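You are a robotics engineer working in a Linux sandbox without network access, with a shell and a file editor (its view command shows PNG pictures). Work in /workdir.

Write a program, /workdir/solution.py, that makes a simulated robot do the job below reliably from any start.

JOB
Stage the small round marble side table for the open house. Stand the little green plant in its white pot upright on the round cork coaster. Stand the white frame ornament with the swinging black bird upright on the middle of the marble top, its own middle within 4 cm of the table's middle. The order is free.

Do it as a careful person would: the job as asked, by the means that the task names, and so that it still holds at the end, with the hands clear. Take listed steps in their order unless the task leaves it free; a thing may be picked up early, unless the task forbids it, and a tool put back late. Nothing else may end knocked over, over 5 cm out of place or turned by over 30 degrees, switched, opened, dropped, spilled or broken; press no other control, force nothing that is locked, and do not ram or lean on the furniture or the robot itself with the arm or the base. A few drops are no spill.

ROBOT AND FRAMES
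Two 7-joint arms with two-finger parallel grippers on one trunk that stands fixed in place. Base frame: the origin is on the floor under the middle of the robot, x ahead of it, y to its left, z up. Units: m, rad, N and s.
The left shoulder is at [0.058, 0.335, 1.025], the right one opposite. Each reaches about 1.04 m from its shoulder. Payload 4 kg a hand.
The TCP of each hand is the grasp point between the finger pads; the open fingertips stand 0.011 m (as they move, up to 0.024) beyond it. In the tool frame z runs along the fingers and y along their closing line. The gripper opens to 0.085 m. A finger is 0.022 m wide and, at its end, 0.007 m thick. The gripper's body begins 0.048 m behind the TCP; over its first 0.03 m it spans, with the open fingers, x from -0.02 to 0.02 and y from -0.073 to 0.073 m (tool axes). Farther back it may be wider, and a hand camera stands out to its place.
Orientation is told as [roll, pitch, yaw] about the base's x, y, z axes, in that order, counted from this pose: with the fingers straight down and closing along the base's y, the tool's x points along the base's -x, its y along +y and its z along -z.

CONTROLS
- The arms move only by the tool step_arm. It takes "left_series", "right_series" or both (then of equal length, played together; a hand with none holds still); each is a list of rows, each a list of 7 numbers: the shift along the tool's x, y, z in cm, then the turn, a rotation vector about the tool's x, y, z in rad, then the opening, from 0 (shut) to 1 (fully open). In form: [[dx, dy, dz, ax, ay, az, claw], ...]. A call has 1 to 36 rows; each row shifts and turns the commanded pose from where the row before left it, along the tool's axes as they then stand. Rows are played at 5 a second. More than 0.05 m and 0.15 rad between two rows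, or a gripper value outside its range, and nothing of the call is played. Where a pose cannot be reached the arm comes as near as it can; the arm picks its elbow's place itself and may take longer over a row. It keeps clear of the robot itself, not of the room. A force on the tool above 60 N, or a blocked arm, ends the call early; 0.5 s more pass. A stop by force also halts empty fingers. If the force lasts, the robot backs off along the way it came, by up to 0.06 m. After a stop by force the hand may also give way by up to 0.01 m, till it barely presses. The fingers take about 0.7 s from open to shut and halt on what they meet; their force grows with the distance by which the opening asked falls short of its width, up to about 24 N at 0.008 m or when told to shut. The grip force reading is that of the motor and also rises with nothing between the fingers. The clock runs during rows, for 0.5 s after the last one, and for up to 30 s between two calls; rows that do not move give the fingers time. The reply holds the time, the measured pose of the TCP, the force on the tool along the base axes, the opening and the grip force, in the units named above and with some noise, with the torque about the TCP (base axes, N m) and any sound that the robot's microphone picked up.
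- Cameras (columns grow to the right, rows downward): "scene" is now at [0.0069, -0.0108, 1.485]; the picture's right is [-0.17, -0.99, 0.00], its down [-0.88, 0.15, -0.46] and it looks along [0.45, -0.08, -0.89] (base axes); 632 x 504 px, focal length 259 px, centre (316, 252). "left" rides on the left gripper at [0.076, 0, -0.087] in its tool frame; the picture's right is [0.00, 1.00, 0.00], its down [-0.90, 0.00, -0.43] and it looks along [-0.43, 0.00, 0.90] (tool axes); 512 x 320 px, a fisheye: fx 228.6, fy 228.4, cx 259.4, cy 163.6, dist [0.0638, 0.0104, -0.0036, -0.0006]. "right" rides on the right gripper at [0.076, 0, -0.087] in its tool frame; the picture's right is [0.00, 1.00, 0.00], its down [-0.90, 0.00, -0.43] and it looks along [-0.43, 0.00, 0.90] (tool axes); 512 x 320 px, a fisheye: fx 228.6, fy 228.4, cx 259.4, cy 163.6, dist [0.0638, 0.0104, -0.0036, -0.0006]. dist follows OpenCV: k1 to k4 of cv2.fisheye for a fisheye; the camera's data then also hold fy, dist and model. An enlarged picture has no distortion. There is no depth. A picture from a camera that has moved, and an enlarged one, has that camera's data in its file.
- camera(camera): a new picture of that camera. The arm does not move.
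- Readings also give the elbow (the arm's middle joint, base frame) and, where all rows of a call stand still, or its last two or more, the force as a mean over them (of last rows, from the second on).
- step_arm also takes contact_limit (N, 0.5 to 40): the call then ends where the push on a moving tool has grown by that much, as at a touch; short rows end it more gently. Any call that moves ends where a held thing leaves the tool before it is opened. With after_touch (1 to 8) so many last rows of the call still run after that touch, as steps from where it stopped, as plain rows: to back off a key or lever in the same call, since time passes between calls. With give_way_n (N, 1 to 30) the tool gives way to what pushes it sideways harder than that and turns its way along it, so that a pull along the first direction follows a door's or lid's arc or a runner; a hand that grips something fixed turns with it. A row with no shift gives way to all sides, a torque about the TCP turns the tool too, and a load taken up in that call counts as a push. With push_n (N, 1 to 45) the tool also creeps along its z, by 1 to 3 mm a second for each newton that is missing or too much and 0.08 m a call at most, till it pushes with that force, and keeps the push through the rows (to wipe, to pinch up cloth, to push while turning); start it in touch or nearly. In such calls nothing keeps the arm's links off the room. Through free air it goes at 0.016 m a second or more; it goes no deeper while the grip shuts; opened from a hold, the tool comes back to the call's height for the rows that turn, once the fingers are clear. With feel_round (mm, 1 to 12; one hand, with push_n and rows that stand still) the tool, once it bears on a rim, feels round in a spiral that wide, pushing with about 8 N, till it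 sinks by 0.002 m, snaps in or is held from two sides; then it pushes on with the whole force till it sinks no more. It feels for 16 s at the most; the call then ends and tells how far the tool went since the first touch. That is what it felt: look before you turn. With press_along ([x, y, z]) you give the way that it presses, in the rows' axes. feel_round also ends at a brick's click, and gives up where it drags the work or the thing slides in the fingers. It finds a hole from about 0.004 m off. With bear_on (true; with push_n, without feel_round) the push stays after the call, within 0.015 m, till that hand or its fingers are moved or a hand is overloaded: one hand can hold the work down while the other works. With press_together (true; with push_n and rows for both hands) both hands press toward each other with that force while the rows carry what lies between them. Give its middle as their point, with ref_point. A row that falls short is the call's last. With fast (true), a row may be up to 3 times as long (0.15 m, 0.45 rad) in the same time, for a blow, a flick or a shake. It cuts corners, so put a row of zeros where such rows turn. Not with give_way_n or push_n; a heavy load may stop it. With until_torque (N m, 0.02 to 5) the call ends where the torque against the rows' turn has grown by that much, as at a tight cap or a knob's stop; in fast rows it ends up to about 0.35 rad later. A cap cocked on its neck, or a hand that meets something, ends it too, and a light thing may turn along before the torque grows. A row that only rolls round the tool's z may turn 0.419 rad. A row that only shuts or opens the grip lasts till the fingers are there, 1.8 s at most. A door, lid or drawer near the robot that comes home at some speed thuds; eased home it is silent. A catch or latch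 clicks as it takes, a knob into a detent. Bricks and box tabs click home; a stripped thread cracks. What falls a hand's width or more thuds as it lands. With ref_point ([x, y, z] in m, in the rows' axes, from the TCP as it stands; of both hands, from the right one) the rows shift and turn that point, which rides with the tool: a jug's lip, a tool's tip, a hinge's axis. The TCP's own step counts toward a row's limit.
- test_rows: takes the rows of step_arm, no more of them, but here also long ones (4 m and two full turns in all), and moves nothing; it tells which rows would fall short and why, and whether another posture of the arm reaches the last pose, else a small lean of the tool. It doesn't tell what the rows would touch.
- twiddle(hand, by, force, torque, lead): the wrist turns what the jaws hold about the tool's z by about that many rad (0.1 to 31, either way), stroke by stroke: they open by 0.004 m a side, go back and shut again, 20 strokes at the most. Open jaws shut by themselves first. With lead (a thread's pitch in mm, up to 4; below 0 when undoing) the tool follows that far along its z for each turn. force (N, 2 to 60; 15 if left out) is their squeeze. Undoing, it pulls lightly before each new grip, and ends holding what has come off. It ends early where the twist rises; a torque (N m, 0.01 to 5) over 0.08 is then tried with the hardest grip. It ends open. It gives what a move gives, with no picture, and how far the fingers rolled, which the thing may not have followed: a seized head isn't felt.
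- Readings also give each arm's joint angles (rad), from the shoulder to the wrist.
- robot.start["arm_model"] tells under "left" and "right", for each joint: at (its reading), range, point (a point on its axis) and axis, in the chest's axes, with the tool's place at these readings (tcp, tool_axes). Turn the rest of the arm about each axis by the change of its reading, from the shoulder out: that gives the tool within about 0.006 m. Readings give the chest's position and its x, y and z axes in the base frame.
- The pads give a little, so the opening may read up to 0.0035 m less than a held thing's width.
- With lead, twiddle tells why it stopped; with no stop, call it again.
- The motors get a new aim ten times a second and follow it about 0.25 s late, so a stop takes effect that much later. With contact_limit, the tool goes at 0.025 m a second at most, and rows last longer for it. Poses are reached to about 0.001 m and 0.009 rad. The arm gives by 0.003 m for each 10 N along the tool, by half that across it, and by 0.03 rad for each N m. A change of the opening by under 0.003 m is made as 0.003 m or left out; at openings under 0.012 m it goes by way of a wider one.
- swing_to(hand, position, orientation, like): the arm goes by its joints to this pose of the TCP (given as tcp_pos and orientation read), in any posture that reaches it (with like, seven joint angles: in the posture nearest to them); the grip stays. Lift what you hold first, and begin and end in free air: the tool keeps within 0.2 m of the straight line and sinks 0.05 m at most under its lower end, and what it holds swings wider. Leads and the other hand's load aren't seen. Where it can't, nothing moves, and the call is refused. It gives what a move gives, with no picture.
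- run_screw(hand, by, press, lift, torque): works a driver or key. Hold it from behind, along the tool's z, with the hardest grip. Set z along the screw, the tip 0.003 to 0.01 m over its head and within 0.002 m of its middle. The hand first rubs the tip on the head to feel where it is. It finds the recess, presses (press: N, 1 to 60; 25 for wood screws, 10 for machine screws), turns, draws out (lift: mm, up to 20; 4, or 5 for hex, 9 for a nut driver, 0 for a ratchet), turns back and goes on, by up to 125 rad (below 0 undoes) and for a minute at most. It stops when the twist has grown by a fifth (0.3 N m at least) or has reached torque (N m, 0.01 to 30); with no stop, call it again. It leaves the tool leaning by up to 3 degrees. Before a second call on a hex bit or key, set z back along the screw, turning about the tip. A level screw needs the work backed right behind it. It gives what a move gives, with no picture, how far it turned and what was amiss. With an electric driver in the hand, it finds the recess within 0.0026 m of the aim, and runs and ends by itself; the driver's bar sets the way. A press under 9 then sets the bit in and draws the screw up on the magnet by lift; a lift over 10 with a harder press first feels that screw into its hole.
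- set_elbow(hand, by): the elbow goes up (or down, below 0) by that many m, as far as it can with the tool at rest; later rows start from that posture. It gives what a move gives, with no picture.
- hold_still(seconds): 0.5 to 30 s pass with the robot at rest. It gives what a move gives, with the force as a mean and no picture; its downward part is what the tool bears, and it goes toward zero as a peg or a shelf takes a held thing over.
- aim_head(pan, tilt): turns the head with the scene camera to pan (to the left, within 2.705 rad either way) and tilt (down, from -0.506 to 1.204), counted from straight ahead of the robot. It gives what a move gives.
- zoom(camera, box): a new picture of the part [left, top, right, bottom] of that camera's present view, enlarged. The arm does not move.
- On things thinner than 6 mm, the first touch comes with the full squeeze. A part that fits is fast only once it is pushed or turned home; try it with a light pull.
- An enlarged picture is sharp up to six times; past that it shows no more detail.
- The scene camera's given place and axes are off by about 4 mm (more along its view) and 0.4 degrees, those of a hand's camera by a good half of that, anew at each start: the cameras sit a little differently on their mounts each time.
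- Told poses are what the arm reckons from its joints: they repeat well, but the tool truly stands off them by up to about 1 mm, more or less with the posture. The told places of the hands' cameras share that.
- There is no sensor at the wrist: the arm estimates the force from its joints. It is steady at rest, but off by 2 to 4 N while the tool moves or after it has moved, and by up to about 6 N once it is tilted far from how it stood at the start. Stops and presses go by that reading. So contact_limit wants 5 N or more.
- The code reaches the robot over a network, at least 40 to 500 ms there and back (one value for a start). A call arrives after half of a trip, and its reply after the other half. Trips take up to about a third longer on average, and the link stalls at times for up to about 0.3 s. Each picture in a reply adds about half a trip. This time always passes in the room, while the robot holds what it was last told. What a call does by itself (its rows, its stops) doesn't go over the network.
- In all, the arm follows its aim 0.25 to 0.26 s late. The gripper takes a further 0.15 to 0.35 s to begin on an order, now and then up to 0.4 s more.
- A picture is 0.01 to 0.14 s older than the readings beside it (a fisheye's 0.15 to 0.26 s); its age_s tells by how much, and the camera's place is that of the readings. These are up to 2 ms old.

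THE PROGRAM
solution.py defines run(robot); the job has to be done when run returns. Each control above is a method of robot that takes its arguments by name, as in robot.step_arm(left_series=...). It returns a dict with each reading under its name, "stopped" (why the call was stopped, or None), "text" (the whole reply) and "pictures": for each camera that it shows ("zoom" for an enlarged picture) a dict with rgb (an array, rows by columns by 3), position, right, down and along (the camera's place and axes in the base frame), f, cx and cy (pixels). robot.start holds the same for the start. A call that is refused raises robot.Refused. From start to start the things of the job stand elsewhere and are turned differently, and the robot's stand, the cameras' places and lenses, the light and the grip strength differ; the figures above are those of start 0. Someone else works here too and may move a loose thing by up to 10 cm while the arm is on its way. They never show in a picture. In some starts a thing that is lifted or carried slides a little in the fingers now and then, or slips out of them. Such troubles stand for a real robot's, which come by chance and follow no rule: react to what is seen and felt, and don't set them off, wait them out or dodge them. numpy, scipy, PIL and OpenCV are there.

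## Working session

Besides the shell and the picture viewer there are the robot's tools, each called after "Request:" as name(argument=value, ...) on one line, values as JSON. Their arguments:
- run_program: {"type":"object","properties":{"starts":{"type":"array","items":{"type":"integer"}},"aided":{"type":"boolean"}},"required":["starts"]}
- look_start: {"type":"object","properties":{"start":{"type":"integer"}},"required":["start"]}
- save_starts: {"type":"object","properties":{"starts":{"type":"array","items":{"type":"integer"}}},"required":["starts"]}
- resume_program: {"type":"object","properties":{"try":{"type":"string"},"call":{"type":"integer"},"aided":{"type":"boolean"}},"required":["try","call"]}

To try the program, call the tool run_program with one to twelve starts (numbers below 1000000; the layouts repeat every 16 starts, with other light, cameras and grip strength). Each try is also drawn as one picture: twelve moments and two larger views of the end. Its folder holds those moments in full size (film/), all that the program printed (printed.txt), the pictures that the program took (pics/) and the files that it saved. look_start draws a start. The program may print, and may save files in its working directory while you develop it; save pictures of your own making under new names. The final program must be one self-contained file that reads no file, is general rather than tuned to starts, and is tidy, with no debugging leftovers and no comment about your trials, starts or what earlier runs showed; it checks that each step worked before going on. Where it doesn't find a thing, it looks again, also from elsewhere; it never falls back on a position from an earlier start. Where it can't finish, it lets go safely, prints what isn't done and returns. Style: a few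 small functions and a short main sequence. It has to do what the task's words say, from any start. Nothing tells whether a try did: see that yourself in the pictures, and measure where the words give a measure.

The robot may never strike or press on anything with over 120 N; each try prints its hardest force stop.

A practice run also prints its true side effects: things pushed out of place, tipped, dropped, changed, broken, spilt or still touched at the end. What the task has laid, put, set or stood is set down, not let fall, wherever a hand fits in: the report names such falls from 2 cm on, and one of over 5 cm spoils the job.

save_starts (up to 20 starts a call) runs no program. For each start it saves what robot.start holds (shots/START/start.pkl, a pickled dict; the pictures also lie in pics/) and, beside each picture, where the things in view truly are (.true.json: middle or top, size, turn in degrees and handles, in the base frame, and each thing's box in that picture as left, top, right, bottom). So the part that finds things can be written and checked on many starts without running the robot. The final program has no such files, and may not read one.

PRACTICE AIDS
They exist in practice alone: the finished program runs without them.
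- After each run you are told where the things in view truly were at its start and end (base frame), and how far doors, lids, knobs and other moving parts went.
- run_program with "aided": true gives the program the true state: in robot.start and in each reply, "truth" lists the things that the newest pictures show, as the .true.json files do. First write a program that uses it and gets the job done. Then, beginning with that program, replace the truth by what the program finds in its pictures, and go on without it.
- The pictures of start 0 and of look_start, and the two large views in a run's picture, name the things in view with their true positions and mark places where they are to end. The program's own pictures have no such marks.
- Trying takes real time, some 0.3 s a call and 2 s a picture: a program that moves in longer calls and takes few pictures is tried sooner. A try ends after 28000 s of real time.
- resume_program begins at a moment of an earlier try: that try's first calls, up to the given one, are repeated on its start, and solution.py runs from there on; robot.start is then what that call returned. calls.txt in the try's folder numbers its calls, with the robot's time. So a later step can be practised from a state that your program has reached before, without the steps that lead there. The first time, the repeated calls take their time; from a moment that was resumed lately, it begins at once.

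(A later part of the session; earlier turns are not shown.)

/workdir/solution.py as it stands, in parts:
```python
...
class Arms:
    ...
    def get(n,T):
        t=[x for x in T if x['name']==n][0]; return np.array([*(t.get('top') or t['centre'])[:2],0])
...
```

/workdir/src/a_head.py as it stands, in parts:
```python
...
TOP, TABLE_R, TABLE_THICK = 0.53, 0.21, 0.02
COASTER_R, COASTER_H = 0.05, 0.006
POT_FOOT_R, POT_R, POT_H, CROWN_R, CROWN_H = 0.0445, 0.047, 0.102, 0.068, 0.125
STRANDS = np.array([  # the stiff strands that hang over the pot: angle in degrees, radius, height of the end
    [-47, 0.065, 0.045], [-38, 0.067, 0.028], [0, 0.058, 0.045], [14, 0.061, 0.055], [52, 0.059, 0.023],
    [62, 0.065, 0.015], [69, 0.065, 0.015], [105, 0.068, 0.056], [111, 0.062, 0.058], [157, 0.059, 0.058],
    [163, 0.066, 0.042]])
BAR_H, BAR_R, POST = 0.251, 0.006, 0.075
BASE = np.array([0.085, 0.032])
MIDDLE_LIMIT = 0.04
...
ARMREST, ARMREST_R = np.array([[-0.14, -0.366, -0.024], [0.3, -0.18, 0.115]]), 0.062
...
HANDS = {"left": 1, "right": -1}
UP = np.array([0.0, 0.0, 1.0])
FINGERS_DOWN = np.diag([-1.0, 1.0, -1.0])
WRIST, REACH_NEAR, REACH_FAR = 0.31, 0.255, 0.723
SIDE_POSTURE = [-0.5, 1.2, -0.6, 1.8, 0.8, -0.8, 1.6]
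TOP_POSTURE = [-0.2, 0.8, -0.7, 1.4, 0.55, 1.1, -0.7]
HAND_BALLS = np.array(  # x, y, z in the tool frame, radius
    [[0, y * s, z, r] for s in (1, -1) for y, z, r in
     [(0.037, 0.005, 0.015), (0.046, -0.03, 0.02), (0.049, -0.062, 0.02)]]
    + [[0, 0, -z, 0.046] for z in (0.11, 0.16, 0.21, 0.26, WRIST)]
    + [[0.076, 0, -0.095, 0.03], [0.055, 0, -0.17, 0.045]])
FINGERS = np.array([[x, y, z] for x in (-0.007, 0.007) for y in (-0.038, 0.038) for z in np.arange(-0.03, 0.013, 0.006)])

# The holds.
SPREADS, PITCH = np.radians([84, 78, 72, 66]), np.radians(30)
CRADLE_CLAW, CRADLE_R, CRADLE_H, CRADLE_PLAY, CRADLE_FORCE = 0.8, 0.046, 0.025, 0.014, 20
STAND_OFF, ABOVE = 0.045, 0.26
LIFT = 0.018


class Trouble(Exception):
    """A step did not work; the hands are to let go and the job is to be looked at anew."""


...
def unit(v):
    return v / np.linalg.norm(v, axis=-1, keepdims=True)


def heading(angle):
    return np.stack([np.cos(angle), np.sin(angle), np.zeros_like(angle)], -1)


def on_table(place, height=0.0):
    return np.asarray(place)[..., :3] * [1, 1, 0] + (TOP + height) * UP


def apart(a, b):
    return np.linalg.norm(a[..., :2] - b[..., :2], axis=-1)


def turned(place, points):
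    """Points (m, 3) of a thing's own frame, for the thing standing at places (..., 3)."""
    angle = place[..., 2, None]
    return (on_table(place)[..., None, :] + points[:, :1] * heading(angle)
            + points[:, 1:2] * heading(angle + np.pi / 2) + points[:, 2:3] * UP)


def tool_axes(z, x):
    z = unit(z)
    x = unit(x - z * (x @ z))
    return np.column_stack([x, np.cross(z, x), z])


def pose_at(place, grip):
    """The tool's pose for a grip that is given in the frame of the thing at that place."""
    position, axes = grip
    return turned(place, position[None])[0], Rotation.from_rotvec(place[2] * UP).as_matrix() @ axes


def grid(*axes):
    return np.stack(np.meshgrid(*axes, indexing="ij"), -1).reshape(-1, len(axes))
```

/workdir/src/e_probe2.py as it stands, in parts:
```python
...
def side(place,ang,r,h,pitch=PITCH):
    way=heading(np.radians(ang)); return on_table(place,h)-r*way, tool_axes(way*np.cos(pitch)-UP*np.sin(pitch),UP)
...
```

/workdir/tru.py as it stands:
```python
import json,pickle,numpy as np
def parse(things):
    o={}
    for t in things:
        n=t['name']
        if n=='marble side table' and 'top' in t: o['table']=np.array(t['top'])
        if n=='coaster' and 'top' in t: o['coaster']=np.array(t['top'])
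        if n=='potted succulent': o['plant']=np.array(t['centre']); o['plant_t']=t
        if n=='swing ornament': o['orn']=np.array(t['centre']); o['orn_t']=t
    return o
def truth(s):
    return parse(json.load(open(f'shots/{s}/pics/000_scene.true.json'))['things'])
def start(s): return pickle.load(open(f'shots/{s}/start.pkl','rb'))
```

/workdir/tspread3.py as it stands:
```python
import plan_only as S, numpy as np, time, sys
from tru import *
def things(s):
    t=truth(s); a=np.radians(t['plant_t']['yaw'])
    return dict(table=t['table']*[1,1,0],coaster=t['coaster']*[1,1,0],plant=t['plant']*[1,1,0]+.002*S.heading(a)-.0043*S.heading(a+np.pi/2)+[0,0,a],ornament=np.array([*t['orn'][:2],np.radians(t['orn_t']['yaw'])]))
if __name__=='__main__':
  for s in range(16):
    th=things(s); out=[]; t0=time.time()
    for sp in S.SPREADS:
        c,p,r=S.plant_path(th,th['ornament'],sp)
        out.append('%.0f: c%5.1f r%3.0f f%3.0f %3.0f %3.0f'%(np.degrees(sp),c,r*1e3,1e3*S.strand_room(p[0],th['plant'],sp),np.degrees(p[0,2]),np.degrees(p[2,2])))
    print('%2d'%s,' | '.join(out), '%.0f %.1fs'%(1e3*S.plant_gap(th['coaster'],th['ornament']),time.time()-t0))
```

```bash
cd /workdir; python3 - <<'E'
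from tru import *
m=start(0)['arm_model']['right']
print([j['range'] for j in (m['joints'] if isinstance(m,dict) and 'joints' in m else m)] if not isinstance(m,dict) or 'joints' in m else m)
for s in range(0,32,1):
    r=start(s); print(s,r['left_tcp_pos'],r['right_tcp_pos'],r['left_orientation'][2],r['right_orientation'][2],r['head pan, tilt']) if s%3==0 else 0
E
cat > src/c_plan.py <<'E'

# ---------------------------------------------------------------- planning

def shoulder(hand):
    return np.array([0.058, 0.335 * HANDS[hand], 1.025])


def cradle_grip(hand, spread, back=0.0, rise=0.0, play=CRADLE_PLAY):
    """One hand's pose at the pot; the place's angle is the direction midway between the hands."""
    way, pitch = heading(-HANDS[hand] * spread), PITCH + rise
    axes = tool_axes(way * np.cos(pitch) - UP * np.sin(pitch), UP)
    return [0, play * HANDS[hand], CRADLE_H + rise] - CRADLE_R * way - back * axes[:, 2], axes


def bar_grip(hand, ornament, lean):
    """The pose on the top bar, leaning away from the shoulder, with the camera on the far side."""
    dx, dy, _ = on_table(ornament) - shoulder(hand)
    away = heading(np.arctan2(dy, dx) - ornament[2])
    z = away * np.sin(lean) - UP * np.cos(lean)
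    return BAR_H * UP, tool_axes(z, np.array([np.copysign(1.0, away[0]), 0, 0]))


def frame_distance(points, ornament):
    """Distance of points from the upright sheet that the ornament's frame spans."""
    d = points - on_table(ornament)
    along = np.abs((d * heading(ornament[..., 2])).sum(-1))
    across = (d * heading(ornament[..., 2] + np.pi / 2)).sum(-1)
    return np.sqrt(np.maximum(along - POST, 0) ** 2 + across ** 2 + np.maximum(d[..., 2] - BAR_H, 0) ** 2)


def armrest_distance(points, table):
    d, axis = points - on_table(table) - ARMREST[0], unit(ARMREST[1] - ARMREST[0])
    off = np.linalg.norm(np.cross(d, axis), axis=-1) - ARMREST_R
    return np.hypot(np.maximum(off, 0), np.minimum(d @ axis, 0))


def reach_room(places, hand, grip):
    """How far the wrist is from both ends of the arm's reach and from the robot's own trunk."""
    wrist = turned(places, (grip[0] - WRIST * grip[1][:, 2])[None])[..., 0, :]
    reach = np.linalg.norm(wrist - shoulder(hand), axis=-1)
    return np.minimum.reduce([REACH_FAR - reach, reach - REACH_NEAR, wrist[..., 0] - 0.19])


def cradle_room(places, table, ornament, *stance):
    """The least clearance of the two hands round a pot at these places."""
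    rooms = []
    for hand in HANDS:
        position, axes = grip = cradle_grip(hand, *stance)
        balls = turned(places, position + HAND_BALLS[:, :3] @ axes.T)
        room = np.minimum(frame_distance(balls, ornament) - 0.015, armrest_distance(balls, table) + 0.005)
        rooms += [(room - HAND_BALLS[:, 3]).min(-1), reach_room(places, hand, grip)]
    return np.minimum.reduce(rooms)


def landing_room(places, table, ornament, spread):
    """The same for the hands' whole way down to a pot, which is also their way back up."""
    stances = [(0, 0)] + [(STAND_OFF, rise) for rise in DESCENT]
    return np.minimum.reduce([cradle_room(places, table, ornament, spread, *stance) for stance in stances])


def strand_room(places, plant, spread):
    """The least clearance between the four fingers on the pot and the plant's strands."""
    ends = turned(plant, STRANDS[:, 1:2] * heading(np.radians(STRANDS[:, 0])) + STRANDS[:, 2:] * UP)
    grips = [cradle_grip(hand, spread, play=0) for hand in HANDS]
    fingers = turned(places, np.concatenate([position + FINGERS @ axes.T for position, axes in grips]))[..., None, :]
    return np.hypot(apart(fingers, ends), np.maximum(ends[:, 2] - fingers[..., 2], 0)).min((-1, -2)) - 0.007


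def plant_gap(plant, ornament):
    """Clearance between the ornament and the plant or its coaster."""
    return frame_distance(on_table(plant), ornament) - BASE[1] - COASTER_R


def base_room(places, table):
    """How far the corners of the ornament's base lie inside the table's rim."""
    corners = turned(places, grid([-1, 1], [-1, 1], [0]) * [*BASE, 0])
    return TABLE_R - apart(corners, table).max(-1)


def strain(room):
    return 30 * np.maximum(1 - room / 0.03, 0) ** 2


def best_path(starts, start_cost, vias, goals, goal_cost, room_of):
    """The cheapest two-leg path, as its cost and its three corners; tight places cost more."""
    def legs(ends):
        span = vias[:, None] - ends
        places = ends + np.linspace(0, 1, 9)[:, None, None, None] * span
        return np.linalg.norm(span * [1, 1, 0.1], axis=-1) * (1 + strain(room_of(places)).mean(0))

    vias = np.concatenate([vias, (starts[:, None] + goals).reshape(-1, 3) / 2])
    first, second = start_cost + legs(starts), goal_cost + legs(goals)
    total = first.min(1) + second.min(1)
    via = total.argmin()
    return total[via], np.array([starts[first[via].argmin()], vias[via], goals[second[via].argmin()]])


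def along_path(path, step):
    """Places along a path, about that far apart, both ends included."""
    places = [path[:1]]
    for a, b in zip(path, path[1:]):
        n = int(np.ceil(np.linalg.norm((b - a) * [1, 1, 0.1]) / step))
        places.append(np.linspace(a, b, n + 1)[1:])
    return np.concatenate(places)


def table_places(table, radius, step, angles):
    span = np.arange(-radius, radius + step / 2, step)
    places = grid(table[0] + span, table[1] + span, angles)
    return places[apart(places, table) <= radius + 1e-6]


def cheapest(places, cost, n):
    few = np.argsort(cost)[:n]
    return places[few], cost[few]


def plant_path(things, spread, starts, start_cost=0.0):
    """The cradled pot's way from one of these starts onto the coaster: its cost and its corners."""
    table, plant, coaster, ornament = (things[name] for name in ("table", "plant", "coaster", "ornament"))
    slack = min(plant_gap(plant, ornament) - 0.02, plant_gap(coaster, ornament) - 0.02, 0)

    def room(places):
        return np.minimum(cradle_room(places, table, ornament, spread), plant_gap(places, ornament) - slack)

    goals = grid(coaster[:1], coaster[1:2], CRADLE_ANGLES)
    goal_cost = 0.1 * strain(landing_room(goals, table, ornament, spread)) + 0.01 * np.abs(goals[:, 2] - starts[0, 2])
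    return best_path(starts, start_cost, table_places(table, 0.15, 0.03, CRADLE_ANGLES[8:-8:6]),
                     *cheapest(goals, goal_cost, 6), room)


def plan_plant(things):
    """The cost, the spread of the hands and the path of the best way to move the plant."""
    plant, plans = things["plant"], []
    starts = grid(plant[:1], plant[1:2], CRADLE_ANGLES)
    for spread in SPREADS:
        cost = (0.1 * strain(landing_room(starts, things["table"], things["ornament"], spread))
                + 0.1 * strain(3 * strand_room(starts, plant, spread)))
        total, path = plant_path(things, spread, *cheapest(starts, cost, 4))
        plans.append((total + 2 * abs(spread - SPREADS[1]), spread, path))
    return min(plans, key=lambda plan: plan[0])


def without_ornament(things):
    return {**things, "ornament": things["table"] + [9, 0, 0]}


def ornament_in_way(things, spread, path):
    table, ornament = things["table"], things["ornament"]
    free = without_ornament(things)["ornament"]
    for room, places in ((cradle_room, along_path(path, 0.01)), (landing_room, path[[0, -1]])):
        rooms = room(places, table, ornament, spread)
        if np.any((rooms < 0.002) & (rooms < room(places, table, free, spread))):
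            return True
    return plant_gap(along_path(path, 0.01), ornament).min() < min(plant_gap(path[0], ornament) - 0.002, -0.002)


def ornament_path(things, hand, grip, goals, goal_cost):
    """The held ornament's way to the best of these goals: its cost, its corners and whether it is free."""
    table, start = things["table"], things["ornament"]

    def room(places):
        return np.minimum.reduce([plant_gap(things["plant"], places), plant_gap(things["coaster"], places),
                                  reach_room(places, hand, grip), base_room(places, table) + 0.03])

    vias = table_places(table, 0.15, 0.03, start[2] + np.radians(np.arange(-90, 91, 30)))
    goal_cost = goal_cost + 0.1 * strain(room(goals)) + 0.05 * np.abs(goals[:, 2] - start[2])
    cost, path = best_path(start[None], 0.1 * strain(room(start)), vias, *cheapest(goals, goal_cost, 20), room)
    return cost, path, room(along_path(path, 0.01)).min() > min(room(start), 0) - 0.004


def plan_ornament(things, goals):
    """The hand and the grip with which the ornament is best brought to one of these goals."""
    start = things["ornament"]
    hand = min(HANDS, key=lambda h: apart(shoulder(h), start))
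    leans = np.radians([0, 15, 30, 45])
    grips = [bar_grip(hand, start, lean) for lean in leans]
    costs, _, free = zip(*(ornament_path(things, hand, grip, *goals) for grip in grips))
    if not any(free):
        raise Trouble("there is no free way for the ornament")
    return hand, grips[np.argmin(np.where(free, costs + 0.15 * leans, np.inf))]


def middle_goals(things):
    turns = things["ornament"][2] + np.radians(np.arange(-100, 101, 4))
    goals = table_places(things["table"], 0.033, 0.003, turns)
    off = apart(goals, things["table"])
    return goals, 0.1 * strain(MIDDLE_LIMIT - off) + 5 * off


def parking_goals(things):
    """Places for the ornament, the cheaper the better they leave the plant's way free."""
    table = things["table"]
    goals = table_places(table, 0.18, 0.015, things["ornament"][2] + np.radians(np.arange(-90, 91, 15)))
    goals = goals[base_room(goals, table) > 0.008]
    _, spread, path = plan_plant(without_ornament(things))
    way = along_path(path, 0.03)[:, None]
    room = np.minimum(plant_gap(way, goals), cradle_room(way, table, goals[:, None], spread)).min(0)
    room = np.minimum(room, landing_room(path[[0, -1], None], table, goals[:, None], spread).min(0))
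    return goals, 0.2 * strain(room - 0.01)
E
python3 - <<'E'
a=open('/workdir/src/a_head.py').read()
a=a[:a.index('# The holds.')]+'''# The holds.
SPREADS, PITCH = np.radians([84, 78, 72, 66]), np.radians(30)
CRADLE_ANGLES = np.radians(np.arange(-48, 41, 2))
CRADLE_CLAW, CRADLE_R, CRADLE_H, CRADLE_PLAY, CRADLE_FORCE = 0.8, 0.046, 0.025, 0.014, 20
STAND_OFF, DESCENT = 0.045, (0.26, 0.19, 0.13, 0.06, 0.0)
PLANT_LIFT, ORNAMENT_LIFT = 0.018, 0.013
'''+a[a.index('\n\nclass Trouble'):]
open('/workdir/src/a_head.py','w').write(a)
E
cat src/a_head.py src/c_plan.py > plan_only.py; cat > tplan4.py <<'E'
from tspread3 import *
for s in range(16):
    th=things(s); t0=time.time(); c,sp,p=S.plan_plant(th); way=S.ornament_in_way(th,sp,p)
    r=min(S.cradle_room(S.along_path(p,.01),th['table'],th['ornament'],sp).min(),S.landing_room(p[[0,-1]],th['table'],th['ornament'],sp).min())
    out='%2d c%.1f sp%.0f mids %s r%.0f f%.0f way %s %.1fs'%(s,c,np.degrees(sp),np.degrees(p[:,2]).round(),r*1e3,1e3*S.strand_room(p[0],th['plant'],sp),way,time.time()-t0)
    th2={**th,'plant':th['coaster']}; t0=time.time(); g=S.middle_goals(th2); h,grip=S.plan_ornament(th2,g); c,p,free=S.ornament_path(th2,h,grip,*g)
    print(out,'|',h,'lean %.0f off %.0f gap %.0f turn %.0f %.1fs'%(np.degrees(np.arccos(-grip[1][2,2])),1e3*S.apart(p[-1],th['table']),1e3*S.plant_gap(th['coaster'],p[-1]),np.degrees(p[-1,2]-p[0,2]),time.time()-t0))
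E
python3 tplan4.py
```

```text
{'at': [-0.07348, 0.87546, -0.69167, 1.31353, 0.56601, 1.14895, 2.47191], 'range': [[-3.05433, 3.05433], [-2.19911, 2.19911], [-3.05433, 3.05433], [0.03491, 2.53073], [-3.05433, 3.05433], [-2.04204, 2.04204], [-3.05433, 3.05433]], 'point': [[0.06, -0.33, -0.1284], [0.0596, -0.3354, 0.0], [0.2202, -0.3536, 0.1348], [0.3791, -0.3603, 0.2727], [0.5261, -0.2373, 0.1906], [0.6018, -0.1772, 0.1473], [0.6018, -0.177, -0.0201]], 'axis': [[0.0, 0.0, 1.0], [0.0734, 0.9973, 0.0], [-0.7657, 0.0563, -0.6407], [-0.3511, 0.798, 0.4898], [-0.716, -0.5659, 0.4088], [-0.6199, 0.7847, 0.0003], [-0.0003, -0.0007, 1.0]], 'slides': [False, False, False, False, False, False, False], 'tcp': [0.6018, -0.1769, -0.1622], 'tool_axes': [[-1.0, 0.0011, -0.0003], [0.0011, 1.0, 0.0007], [0.0003, 0.0007, -1.0]]}
0 [0.3961, 0.2341, 0.8851] [0.6017, -0.1767, 0.8626] 0.0 -0.002 [-0.171, 1.098]
3 [0.6375, 0.3997, 0.8081] [0.5298, -0.1218, 0.8799] 0.002 0.0 [0.386, 0.73]
6 [0.5373, 0.4178, 0.8253] [0.5339, -0.1024, 0.8398] 0.0 0.002 [-0.103, 0.745]
9 [0.5977, 0.4084, 0.8995] [0.5699, -0.1687, 0.8994] 0.0 0.0 [0.452, 1.119]
12 [0.5647, 0.1644, 0.9002] [0.5941, -0.2003, 0.8582] 0.0 0.0 [0.377, 1.159]
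15 [0.5929, 0.2045, 0.8598] [0.541, -0.2489, 0.8547] 0.002 -0.002 [-0.267, 1.019]
18 [0.5878, 0.2174, 0.8913] [0.5853, -0.2239, 0.8617] 0.0 0.0 [-0.241, 1.044]
21 [0.6362, 0.3962, 0.8221] [0.5324, -0.1084, 0.8105] 0.002 0.0 [0.466, 0.883]
24 [0.5769, 0.2741, 0.8908] [0.5563, -0.1855, 0.8067] 0.0 0.0 [-0.169, 0.956]
27 [0.5665, 0.3265, 0.9004] [0.6031, -0.1715, 0.8492] 0.0 0.0 [0.368, 1.026]
30 [0.5763, 0.2476, 0.9006] [0.4953, -0.2244, 0.8171] 0.0 0.002 [0.176, 1.016]
 0 c1.0 sp72 mids [ 8.  4. 10.] r17 f11 way False 0.7s | left lean 0 off 32 gap 13 turn -88 0.5s
 1 c0.2 sp78 mids [2. 2. 2.] r51 f11 way False 0.7s | right lean 0 off 0 gap 65 turn 0 0.5s
 2 c0.2 sp78 mids [0. 0. 0.] r38 f10 way False 0.7s | right lean 0 off 0 gap 32 turn -40 0.5s
 3 c2.5 sp66 mids [-10.  -8. -10.] r22 f2 way False 0.7s | left lean 30 off 0 gap 31 turn -36 0.5s
 4 c1.5 sp66 mids [-14.  -8. -14.] r16 f7 way False 0.7s | right lean 30 off 30 gap 9 turn 88 0.5s
 5 c1.5 sp72 mids [-6. -8. -6.] r27 f4 way False 0.7s | left lean 15 off 13 gap 27 turn 72 0.5s
 6 c2.2 sp72 mids [ 12. -32. -20.] r10 f8 way False 0.7s | left lean 15 off 0 gap 54 turn 0 0.4s
 7 c1.5 sp72 mids [ -6.  -8. -10.] r30 f4 way False 0.7s | right lean 15 off 0 gap 33 turn 56 0.5s
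 8 c1.5 sp72 mids [  4.  -8. -12.] r15 f7 way False 0.7s | left lean 0 off 0 gap 29 turn -56 0.5s
 9 c0.3 sp78 mids [  0.  -8. -12.] r25 f10 way False 0.7s | left lean 0 off 0 gap 29 turn 28 0.5s
10 c0.4 sp78 mids [0. 4. 0.] r22 f9 way False 0.7s | right lean 0 off 0 gap 48 turn 0 0.5s
11 c0.7 sp66 mids [8. 5. 2.] r28 f9 way False 0.7s | left lean 0 off 0 gap 32 turn 32 0.5s
12 c3.0 sp72 mids [  6.  -8. -14.] r5 f9 way False 0.7s | left lean 0 off 0 gap 33 turn -12 0.5s
13 c0.5 sp78 mids [ -8.  -8. -14.] r22 f8 way False 0.7s | right lean 15 off 0 gap 33 turn 32 0.4s
14 c3.5 sp78 mids [ -2. -20. -12.] r0 f10 way False 0.7s | right lean 0 off 0 gap 36 turn -28 0.5s
15 c3.9 sp78 mids [-28. -20. -14.] r23 f-1 way False 0.7s | right lean 0 off 0 gap 32 turn 48 0.4s
```

```bash
cd /workdir/src; cat > d_move.py <<'E'

# ---------------------------------------------------------------- moving

class Arms:
    """The robot with its newest readings."""

    def __init__(self, robot):
        self.robot, self.now = robot, robot.start
        self.claw = dict.fromkeys(HANDS, 1.0)

    def call(self, control, **arguments):
        try:
            self.now = getattr(self.robot, control)(**arguments)
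        except self.robot.Refused as refusal:
            raise Trouble(f"{control} was refused: {refusal}") from None
        return self.now["stopped"]

    def pose(self, hand):
        turn = Rotation.from_euler("xyz", self.now[hand + "_orientation"]).as_matrix()
        return np.array(self.now[hand + "_tcp_pos"]), turn @ FINGERS_DOWN

    def play(self, series, **options):
        """Plays rows of six numbers for each hand; tells why they were stopped, if they were."""
        for i in range(0, len(next(iter(series.values()))), 36):
            rows = {hand + "_series": [[*map(float, row), self.claw[hand]] for row in rows[i:i + 36]]
                    for hand, rows in series.items()}
            stopped = self.call("step_arm", **rows, **options)
            if stopped:
                return stopped
        return None

    def move(self, targets, step=0.03, **options):
        """Moves hands straight toward poses."""
        ends = {hand: (self.pose(hand), target) for hand, target in targets.items()}
        n = 1 + int(max(max(np.linalg.norm(q - p) / step, Rotation.from_matrix(a.T @ b).magnitude() / 0.12)
                        for (p, a), (q, b) in ends.values()))
        series = {}
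        for hand, ((p, a), (q, b)) in ends.items():
            turn = Rotation.from_matrix(a.T @ b).as_rotvec() / n
            series[hand] = [[*100 * (q - p) @ a @ Rotation.from_rotvec(i * turn).as_matrix() / n, *turn]
                            for i in range(n)]
        return self.play(series, **options)

    def is_at(self, hand, pose):
        position, axes = self.pose(hand)
        return np.linalg.norm(position - pose[0]) < 0.006 and Rotation.from_matrix(axes.T @ pose[1]).magnitude() < 0.05

    def go(self, targets, **options):
        """Moves hands straight to poses, and checks that they came there."""
        stopped = self.move(targets, **options)
        for hand, pose in targets.items():
            if not self.is_at(hand, pose):
                raise Trouble(f"the {hand} hand did not reach its place ({stopped or 'out of reach'})")

    def travel(self, hand, pose, like):
        """Takes an empty hand high over the things to a pose, in a posture like the given one."""
        position, axes = self.pose(hand)
        self.move({hand: (position * [1, 1, 0] + TRAVEL_Z * UP, axes)})
        high = pose[0] * [1, 1, 0] + TRAVEL_Z * UP
        angles = Rotation.from_matrix(pose[1] @ FINGERS_DOWN).as_euler("xyz")
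        try:
            self.call("swing_to", hand=hand, position=high.tolist(), orientation=angles.tolist(), like=like)
        except Trouble:
            self.go({hand: (high, pose[1])})

    def set_claws(self, hands, claw):
        self.claw.update(dict.fromkeys(hands, claw))
        self.play({hand: np.zeros((3, 6)) for hand in hands})

    def carry(self, hands, steps, **options):
        """Moves what the hands hold by steps (dx, dy, dz, turn about the upright)."""
        series = {}
        for hand in hands:
            axes, series[hand] = self.pose(hand)[1], []
            for *shift, turn in steps:
                series[hand].append([*100 * np.array(shift) @ axes, *turn * UP @ axes])
                axes = Rotation.from_rotvec(turn * UP).as_matrix() @ axes
        return self.play(series, **options)


def rising(height, n):
    return np.tile([0, 0, height / n, 0], (n, 1))


def following(path):
    """The level steps along a path."""
    return np.insert(np.diff(along_path(path, 0.005), axis=0), 2, 0, axis=1)


def lookout(hand, table):
    """The pose from which a hand's camera overlooks the table."""
    way = heading(-HANDS[hand] * np.radians(78))
    return on_table(table, 0.33) - 0.25 * way, tool_axes(way * np.cos(0.5) - UP * np.sin(0.5), UP)


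def go_to_lookouts(arms, table):
    for hand in HANDS:
        pose = lookout(hand, table)
        if Rotation.from_matrix(arms.pose(hand)[1].T @ pose[1]).magnitude() > 0.9:
            arms.travel(hand, pose, SIDE_POSTURE)
    arms.go({hand: lookout(hand, table) for hand in HANDS})

E
cat > e_main.py <<'E'

# ---------------------------------------------------------------- the plant

def cradle_poses(place, *stance):
    return {hand: pose_at(place, cradle_grip(hand, *stance)) for hand in HANDS}


def cradled_place(arms):
    """Where the pot is between the hands: the point where their axes cross."""
    (left, left_axes), (right, right_axes) = arms.pose("left"), arms.pose("right")
    ways = unit(np.array([left_axes[:, 2], right_axes[:, 2]]) * [1, 1, 0])
    middle = (left + right) / 2 + CRADLE_R * ways.mean(0)
    across = ways[1] - ways[0]
    return np.array([middle[0], middle[1], np.arctan2(-across[0], across[1])])


def carry_cradle(arms, steps, **options):
    position, axes = arms.pose("right")
    pot = (cradled_place(arms) - position) * [1, 1, 0]
    return arms.carry(HANDS, steps, ref_point=(pot @ axes).tolist(), **options)


def reach_for_plant(arms, eyes, spread, path):
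    """Brings both hands down beside the pot, with a fresh look at each stage, and in to it."""
    arms.claw.update(dict.fromkeys(HANDS, CRADLE_CLAW))
    place = path[0].copy()
    for rise in DESCENT:
        guard = {"contact_limit": 10} if rise < DESCENT[0] else {}
        arms.go(cradle_poses(place, spread, STAND_OFF, rise), step=0.015 if guard else 0.03, **guard)
        things = eyes.look()
        if apart(things["plant"], place) > 0.015 or ornament_in_way(things, spread, path):
            raise Trouble("the things have been moved")
        place[:2] = things["plant"][:2]
    arms.go(cradle_poses(place, spread), step=0.006, contact_limit=10)


def carry_plant(arms, eyes, spread):
    """Carries the lifted pot until it is seen to be over the coaster."""
    for _ in range(8):
        place = cradled_place(arms)
        things = eyes.look(held=("plant", place, PLANT_LIFT))
        place[:2] = things["plant"][:2]
        if apart(place, things["coaster"]) < 0.003:
            return
        _, path = plant_path(things, spread, place[None])
        if ornament_in_way(things, spread, path):
            raise Trouble("the ornament is in the plant's way")
        steps = following(path)
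        stopped = carry_cradle(arms, steps[:24 if len(steps) > 30 else None])
        show(arms, "carry")
        if stopped:
            raise Trouble(f"the carry was stopped: {stopped}")
    raise Trouble("the plant did not come over the coaster")


def leave_plant(arms, spread):
    """Parts the hands, draws them back and takes them up."""
    place, apart_poses = cradled_place(arms), {}
    for hand, side in HANDS.items():
        position, axes = arms.pose(hand)
        apart_poses[hand] = position + side * CRADLE_PLAY * heading(place[2] + np.pi / 2), axes
    arms.claw.update(dict.fromkeys(HANDS, CRADLE_CLAW + 0.04))
    if arms.move(apart_poses, step=0.003):
        show(arms, "partstop")
        arms.move(apart_poses, step=0.003)
    show(arms, "parted")
    arms.move(cradle_poses(place, spread, STAND_OFF), step=0.008, contact_limit=10)
    show(arms, "backed")


def move_plant(arms, eyes, spread, path):
    try:
        reach_for_plant(arms, eyes, spread, path)
        try:
            carry_cradle(arms, rising(0, 8), push_n=CRADLE_FORCE, press_together=True)
            show(arms, "pressed")
            if abs(apart(arms.pose("left")[0], arms.pose("right")[0]) - 2 * CRADLE_R * np.sin(spread)) > 0.008:
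                raise Trouble("the fingers do not lie well on the pot")
            if carry_cradle(arms, rising(PLANT_LIFT, 6)):
                raise Trouble("the pot slipped as it was lifted")
            show(arms, "lifted")
            carry_plant(arms, eyes, spread)
        finally:
            over_coaster = apart(cradled_place(arms), eyes.things["coaster"]) < COASTER_R + POT_FOOT_R
            drop = TOP + CRADLE_H + over_coaster * COASTER_H - 0.002 - arms.pose("right")[0][2]
            carry_cradle(arms, rising(min(drop, 0), 6))
            show(arms, "set")
            leave_plant(arms, spread)
    finally:
        place, height = cradled_place(arms), arms.pose("right")[0][2]
        lifted = {}
        for hand in HANDS:
            position, axes = arms.pose(hand)
            rise = DESCENT[0] - (position[2] - TOP - CRADLE_H - STAND_OFF / 2)
            lifted[hand] = position + rise * UP, axes @ Rotation.from_rotvec([0, -rise, 0]).as_matrix()
        arms.move(lifted)
        show(arms, "up")


# ---------------------------------------------------------------- the ornament

def over_bar(place, grip, back):
    position, axes = pose_at(place, grip)
    return position - back * axes[:, 2], axes


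def holds_bar(arms, hand):
    return 0.005 < arms.now[hand + "_gripper_width"] < 0.02


def reach_for_ornament(arms, eyes, hand, grip):
    """Brings the open fingers astride the top bar, with a fresh look at each stage."""
    place = eyes.things["ornament"]
    arms.claw[hand] = 1.0
    arms.travel(hand, over_bar(place, grip, HOVER[0]), TOP_POSTURE)
    for back in HOVER:
        guard = {"contact_limit": 8} if back < HOVER[0] else {}
        arms.go({hand: over_bar(place, grip, back)}, step=0.012 if guard else 0.03, **guard)
        seen = eyes.look()["ornament"]
        if np.linalg.norm((seen - place) * [1, 1, 0.05]) > 0.015:
            raise Trouble("the ornament has been moved")
        place = seen
    arms.go({hand: over_bar(place, grip, 0)}, step=0.005)
    return place


def carry_ornament(arms, eyes, hand, grip, goals_of):
    """Carries the lifted ornament to the best of its goals."""
    position, axes = arms.pose(hand)
    place = np.array([*position[:2], Rotation.from_matrix(axes @ grip[1].T).as_rotvec()[2]])
    things = eyes.look(held=("ornament", place, ORNAMENT_LIFT))
    _, path, free = ornament_path({**things, "ornament": place}, hand, grip, *goals_of(things))
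    if not free:
        raise Trouble("there is no free way for the ornament")
    steps = following(path)
    for leg in np.array_split(steps, len(steps) // 16 + 1):
        stopped = arms.carry([hand], leg)
        show(arms, "ocarry")
        if stopped or not holds_bar(arms, hand):
            raise Trouble("the ornament slipped from the fingers")


def move_ornament(arms, eyes, goals_of):
    hand, grip = plan_ornament(eyes.things, goals_of(eyes.things))
    try:
        reach_for_ornament(arms, eyes, hand, grip)
        arms.set_claws([hand], 0.2)
        arms.set_claws([hand], 0.0)
        show(arms, "shut")
        if not holds_bar(arms, hand):
            raise Trouble("the fingers did not catch the bar")
        try:
            if arms.carry([hand], rising(ORNAMENT_LIFT, 4)) or not holds_bar(arms, hand):
                raise Trouble("the ornament slipped as it was lifted")
            show(arms, "olifted")
            carry_ornament(arms, eyes, hand, grip, goals_of)
        finally:
            drop = TOP + BAR_H - 0.002 - arms.pose(hand)[0][2]
            arms.carry([hand], rising(drop, 8), contact_limit=8)
            show(arms, "oset")
    finally:
        arms.set_claws([hand], 0.7)
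        position, axes = arms.pose(hand)
        arms.move({hand: (position - 0.06 * axes[:, 2], axes)}, step=0.015)
        show(arms, "oleft")


# ---------------------------------------------------------------- the job

def undone(things):
    """What is still to be done."""
    left = {"plant": apart(things["plant"], things["coaster"]) > 0.01,
            "ornament": apart(things["ornament"], things["table"]) > MIDDLE_LIMIT - 0.004}
    return [name for name, open_ in left.items() if open_]


def run(robot):
    arms = Arms(robot)
    eyes = Eyes(arms)
    for _ in range(8):
        try:
            things = eyes.survey()
            todo = undone(things)
            if not todo:
                print("The plant stands on the coaster and the ornament on the middle of the table.")
                break
            if "plant" in todo:
                _, spread, path = plan_plant(things)
                print("plan", np.degrees(spread).round(), path.round(3).tolist(), strand_room(path[0], things["plant"], spread).round(4))
                if ornament_in_way(things, spread, path):
                    move_ornament(arms, eyes, parking_goals)
                else:
                    move_plant(arms, eyes, spread, path)
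            else:
                move_ornament(arms, eyes, middle_goals)
        except Trouble as trouble:
            print(f"Starting over: {trouble}.")
    finish(arms)
E
cat > x_debug.py <<'E'

import pickle
LAST={}; LOG=[]
def truth(arms):
    t=arms.now.get('truth') or []
    for x in (t['things'] if isinstance(t,dict) else t):
        n=x['name']
        if n=='marble side table': LAST['table']=np.array([*(x.get('top') or x['centre'])[:2],0])
        if n=='coaster': LAST['coaster']=np.array([*(x.get('top') or x['centre'])[:2],0])
        if n=='potted succulent':
            a=np.radians(x['yaw']); LAST['plant']=np.array([*x['centre'][:2],a])+.002*heading(a)-.0043*heading(a+np.pi/2); LAST['pt']=x
        if n=='swing ornament': LAST['ornament']=np.array([*x['centre'][:2],np.radians(x['yaw'])]); LAST['ot']=x
        if n=='bird swing': LAST['bird']=x.get('now')
    return dict(LAST)
def show(arms,tag):
    t=truth(arms); r=arms.now
    if 'pt' not in t: print(tag,r['time_s'],(r['stopped'] or '')[:70]); return
    p,o=t['pt'],t['ot']
    if tag[0]=='o' or tag=='shut':
        h=min(HANDS,key=lambda h:apart(arms.pose(h)[0],t['ornament'])); q=(arms.pose(h)[0]-on_table(t['ornament'],BAR_H))*1e3
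        s=f"tcp-bar {q.round()} z{(o['centre'][2]-.659)*1e3:.0f} t{o['tilt']} bird{t['bird']} w{r[h+'_gripper_width']*1e3:.1f} f{r[h+'_contact_force']} off{apart(t['ornament'],t['table'])*1e3:.0f}"
    else:
        l,rr=arms.pose('left')[0],arms.pose('right')[0]; q=(t['plant']-cradled_place(arms))[:2]*1e3
        s=f"gap{np.linalg.norm(l-rr)*1e3:4.0f} d{q.round()} z{(p['centre'][2]-.605)*1e3:3.0f} t{p['tilt']} F{r['left_grasp_force']:.0f},{r['right_grasp_force']:.0f} f{np.hypot(*r['left_contact_force'][:2]):.0f},{np.hypot(*r['right_contact_force'][:2]):.0f} e{((t['plant']-t['coaster'])[:2]*1e3).round()}"
    print(f"{tag} {r['time_s']:.0f}s {s} {(r['stopped'] or '')[:70]}")
def finish(arms):
    t=truth(arms)
    if 'pt' in t: print('END plant %.0f ornament %.0f'%(1e3*apart(t['plant'],t['coaster']),1e3*apart(t['ornament'],t['table'])))
    pickle.dump(LOG,open('log.pkl','wb'))
E
cat > b_aided.py <<'E'

def project(view, points):
    d = points - view["position"]
    x, y, z = d @ view["right"], d @ view["down"], d @ view["along"]
    return np.stack([view["cx"] + view["f"] * x / z, view["cy"] + view["f"] * y / z], -1)
class Eyes:
    def __init__(self,arms):
        self.arms=arms; self.things=None
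    def survey(self):
        arms=self.arms; table=truth(arms)['table']
        go_to_lookouts(arms,table)
        if self.things is None:
            arms.call('aim_head',pan=float(np.arctan2(table[1],table[0])),tilt=float(np.arctan2(.9,table[0])))
            arms.call('camera',camera='scene'); sv=arms.now['pictures']['scene']
            u,v=project(sv,on_table(table,.08)); w=sv['f']*.3
            self.box=[int(u-w*1.25),int(v-w),int(u+w*1.25),int(v+w)]
        return self.look(tag='survey')
    def look(self,held=None,tag='look'):
        arms=self.arms; views={}; tr={}
        arms.call('zoom',camera='scene',box=self.box); views['scene']=arms.now['pictures']['zoom']; t0=truth(arms)
        for c in HANDS:
            arms.call('camera',camera=c); views[c]=arms.now['pictures'][c]
        t=truth(arms)
        LOG.append(dict(tag=tag,held=held,views=views,truth=t,truth0=t0,poses={h:arms.pose(h) for h in HANDS},claw=dict(arms.claw)))
        self.things={k:t[k] for k in ('table','plant','coaster','ornament')}
        return self.things
E
sed -i 's/^PLANT_LIFT, ORNAMENT_LIFT = 0.018, 0.013/HOVER, TRAVEL_Z = (0.1, 0.045, 0.0), 0.95\nPLANT_LIFT, ORNAMENT_LIFT = 0.018, 0.013/' a_head.py
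cat a_head.py c_plan.py d_move.py b_aided.py e_main.py x_debug.py > ../solution.py; python3 -c "
import sys; sys.path.insert(0,'..'); import solution as S, numpy as np
a=S.cradle_grip('left',1.3,0,0)[1]; b=S.cradle_grip('left',1.3,0,.26)[1]; print(S.Rotation.from_matrix(a.T@b).as_rotvec())"
```

```text
[-2.29535977e-17 -2.60000000e-01  3.42374074e-17]
```

Request:
run_program(starts=[1,4,11], aided=true)

```text
start 1: the program crashed; ended at 14 s after 10 calls; force stops 0; side effects: none; picture: runs/020_start1/film.png
truly, at the start (base frame, m): potted succulent middle [0.481, 0.133, 0.605], turned -45.0 degrees; coaster top [0.43, -0.048, 0.536], turned -45.0 degrees; swing ornament middle [0.629, -0.092, 0.659], turned -69.0 degrees; marble side table top [0.564, 0.013, 0.53], turned -45.0 degrees; bird swing middle [0.629, -0.093, 0.634], turned to -1.9 degrees (shut -70.0, open 70.0); marble side table middle [0.564, 0.013, 0.265], turned -45.0 degrees
truly, at the end (base frame, m): potted succulent middle [0.481, 0.133, 0.605], turned -45.0 degrees; coaster top [0.43, -0.048, 0.536], turned -45.0 degrees; swing ornament middle [0.629, -0.092, 0.659], turned -69.0 degrees; marble side table top [0.564, 0.013, 0.53], turned -45.0 degrees; bird swing middle [0.629, -0.093, 0.634], turned to -1.9 degrees (shut -70.0, open 70.0); coaster middle [0.43, -0.048, 0.533], turned -45.0 degrees
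truly, parts that move: bird swing turns from -70 (shut) to 70 (open) degrees: -1.9 at the start, -1.9 to -1.9 on the way, -1.9 at the end
Traceback (most recent call last):
  File "solution.py", line 601, in run
    things = eyes.survey()
  File "solution.py", line 410, in survey
    return self.look(tag='survey')
           ~~~~~~~~~^^^^^^^^^^^^^^
  File "solution.py", line 417, in look
    LOG.append(dict(tag=tag,held=held,views=views,truth=t,truth0=t0,poses={h:arms.pose(h) for h in HANDS},claw=dict(arms.claw)))
                                                                             ~~~~~~~~~^^^
  File "solution.py", line 310, in pose
    turn = Rotation.from_euler("xyz", self.now[hand + "_orientation"]).as_matrix()
                                      ~~~~~~~~^^^^^^^^^^^^^^^^^^^^^^^
KeyError: 'left_orientation'

start 4: the program crashed; ended at 13 s after 10 calls; force stops 0; side effects: none; picture: runs/020_start4/film.png
truly, at the start (base frame, m): potted succulent middle [0.737, 0.05, 0.605], turned 48.0 degrees; coaster top [0.636, -0.075, 0.536], turned -32.0 degrees; swing ornament middle [0.805, -0.081, 0.659], turned -143.0 degrees; marble side table top [0.681, -0.033, 0.53], turned -45.0 degrees; bird swing middle [0.804, -0.081, 0.634], turned to -1.9 degrees (shut -70.0, open 70.0); coaster middle [0.636, -0.075, 0.533], turned -32.0 degrees
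truly, at the end (base frame, m): potted succulent middle [0.737, 0.05, 0.605], turned 48.0 degrees; coaster top [0.636, -0.075, 0.536], turned -32.0 degrees; swing ornament middle [0.805, -0.081, 0.659], turned -143.0 degrees; marble side table top [0.681, -0.033, 0.53], turned -45.0 degrees; bird swing middle [0.804, -0.081, 0.634], turned to -1.9 degrees (shut -70.0, open 70.0); coaster middle [0.636, -0.075, 0.533], turned -32.0 degrees
truly, parts that move: bird swing turns from -70 (shut) to 70 (open) degrees: -1.9 at the start, -1.9 to -1.9 on the way, -1.9 at the end
Traceback (most recent call last):
  File "solution.py", line 601, in run
    things = eyes.survey()
  File "solution.py", line 410, in survey
    return self.look(tag='survey')
           ~~~~~~~~~^^^^^^^^^^^^^^
  File "solution.py", line 417, in look
    LOG.append(dict(tag=tag,held=held,views=views,truth=t,truth0=t0,poses={h:arms.pose(h) for h in HANDS},claw=dict(arms.claw)))
                                                                             ~~~~~~~~~^^^
  File "solution.py", line 310, in pose
    turn = Rotation.from_euler("xyz", self.now[hand + "_orientation"]).as_matrix()
                                      ~~~~~~~~^^^^^^^^^^^^^^^^^^^^^^^
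KeyError: 'left_orientation'

start 11: the program crashed; ended at 26 s after 10 calls; force stops 0; side effects: none; picture: runs/020_start11/film.png
truly, at the start (base frame, m): potted succulent middle [0.562, 0.202, 0.605], turned 73.0 degrees; coaster top [0.479, 0.045, 0.536], turned -45.0 degrees; swing ornament middle [0.653, 0.02, 0.659], turned -138.0 degrees; marble side table top [0.613, 0.105, 0.53], turned -45.0 degrees; bird swing middle [0.652, 0.02, 0.634], turned to -1.9 degrees (shut -70.0, open 70.0); coaster middle [0.479, 0.045, 0.533], turned -45.0 degrees; marble side table middle [0.613, 0.105, 0.265], turned -45.0 degrees
truly, at the end (base frame, m): potted succulent middle [0.562, 0.202, 0.605], turned 73.0 degrees; coaster top [0.479, 0.045, 0.536], turned -45.0 degrees; swing ornament middle [0.653, 0.02, 0.659], turned -138.0 degrees; marble side table top [0.613, 0.105, 0.53], turned -45.0 degrees; bird swing middle [0.652, 0.02, 0.634], turned to -1.9 degrees (shut -70.0, open 70.0); coaster middle [0.479, 0.045, 0.533], turned -45.0 degrees
truly, parts that move: bird swing turns from -70 (shut) to 70 (open) degrees: -1.9 at the start, -1.9 to -1.9 on the way, -1.9 at the end
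Traceback (most recent call last):
  File "solution.py", line 601, in run
    things = eyes.survey()
  File "solution.py", line 410, in survey
    return self.look(tag='survey')
           ~~~~~~~~~^^^^^^^^^^^^^^
  File "solution.py", line 417, in look
    LOG.append(dict(tag=tag,held=held,views=views,truth=t,truth0=t0,poses={h:arms.pose(h) for h in HANDS},claw=dict(arms.claw)))
                                                                             ~~~~~~~~~^^^
  File "solution.py", line 310, in pose
    turn = Rotation.from_euler("xyz", self.now[hand + "_orientation"]).as_matrix()
                                      ~~~~~~~~^^^^^^^^^^^^^^^^^^^^^^^
KeyError: 'left_orientation'
```

```bash
cd /workdir/src; sed -i 's/self.now = getattr(self.robot, control)(\*\*arguments)/self.now = {**self.now, **getattr(self.robot, control)(**arguments)}/' d_move.py; cat a_head.py c_plan.py d_move.py b_aided.py e_main.py x_debug.py > ../solution.py
```

```text
(no output)
```

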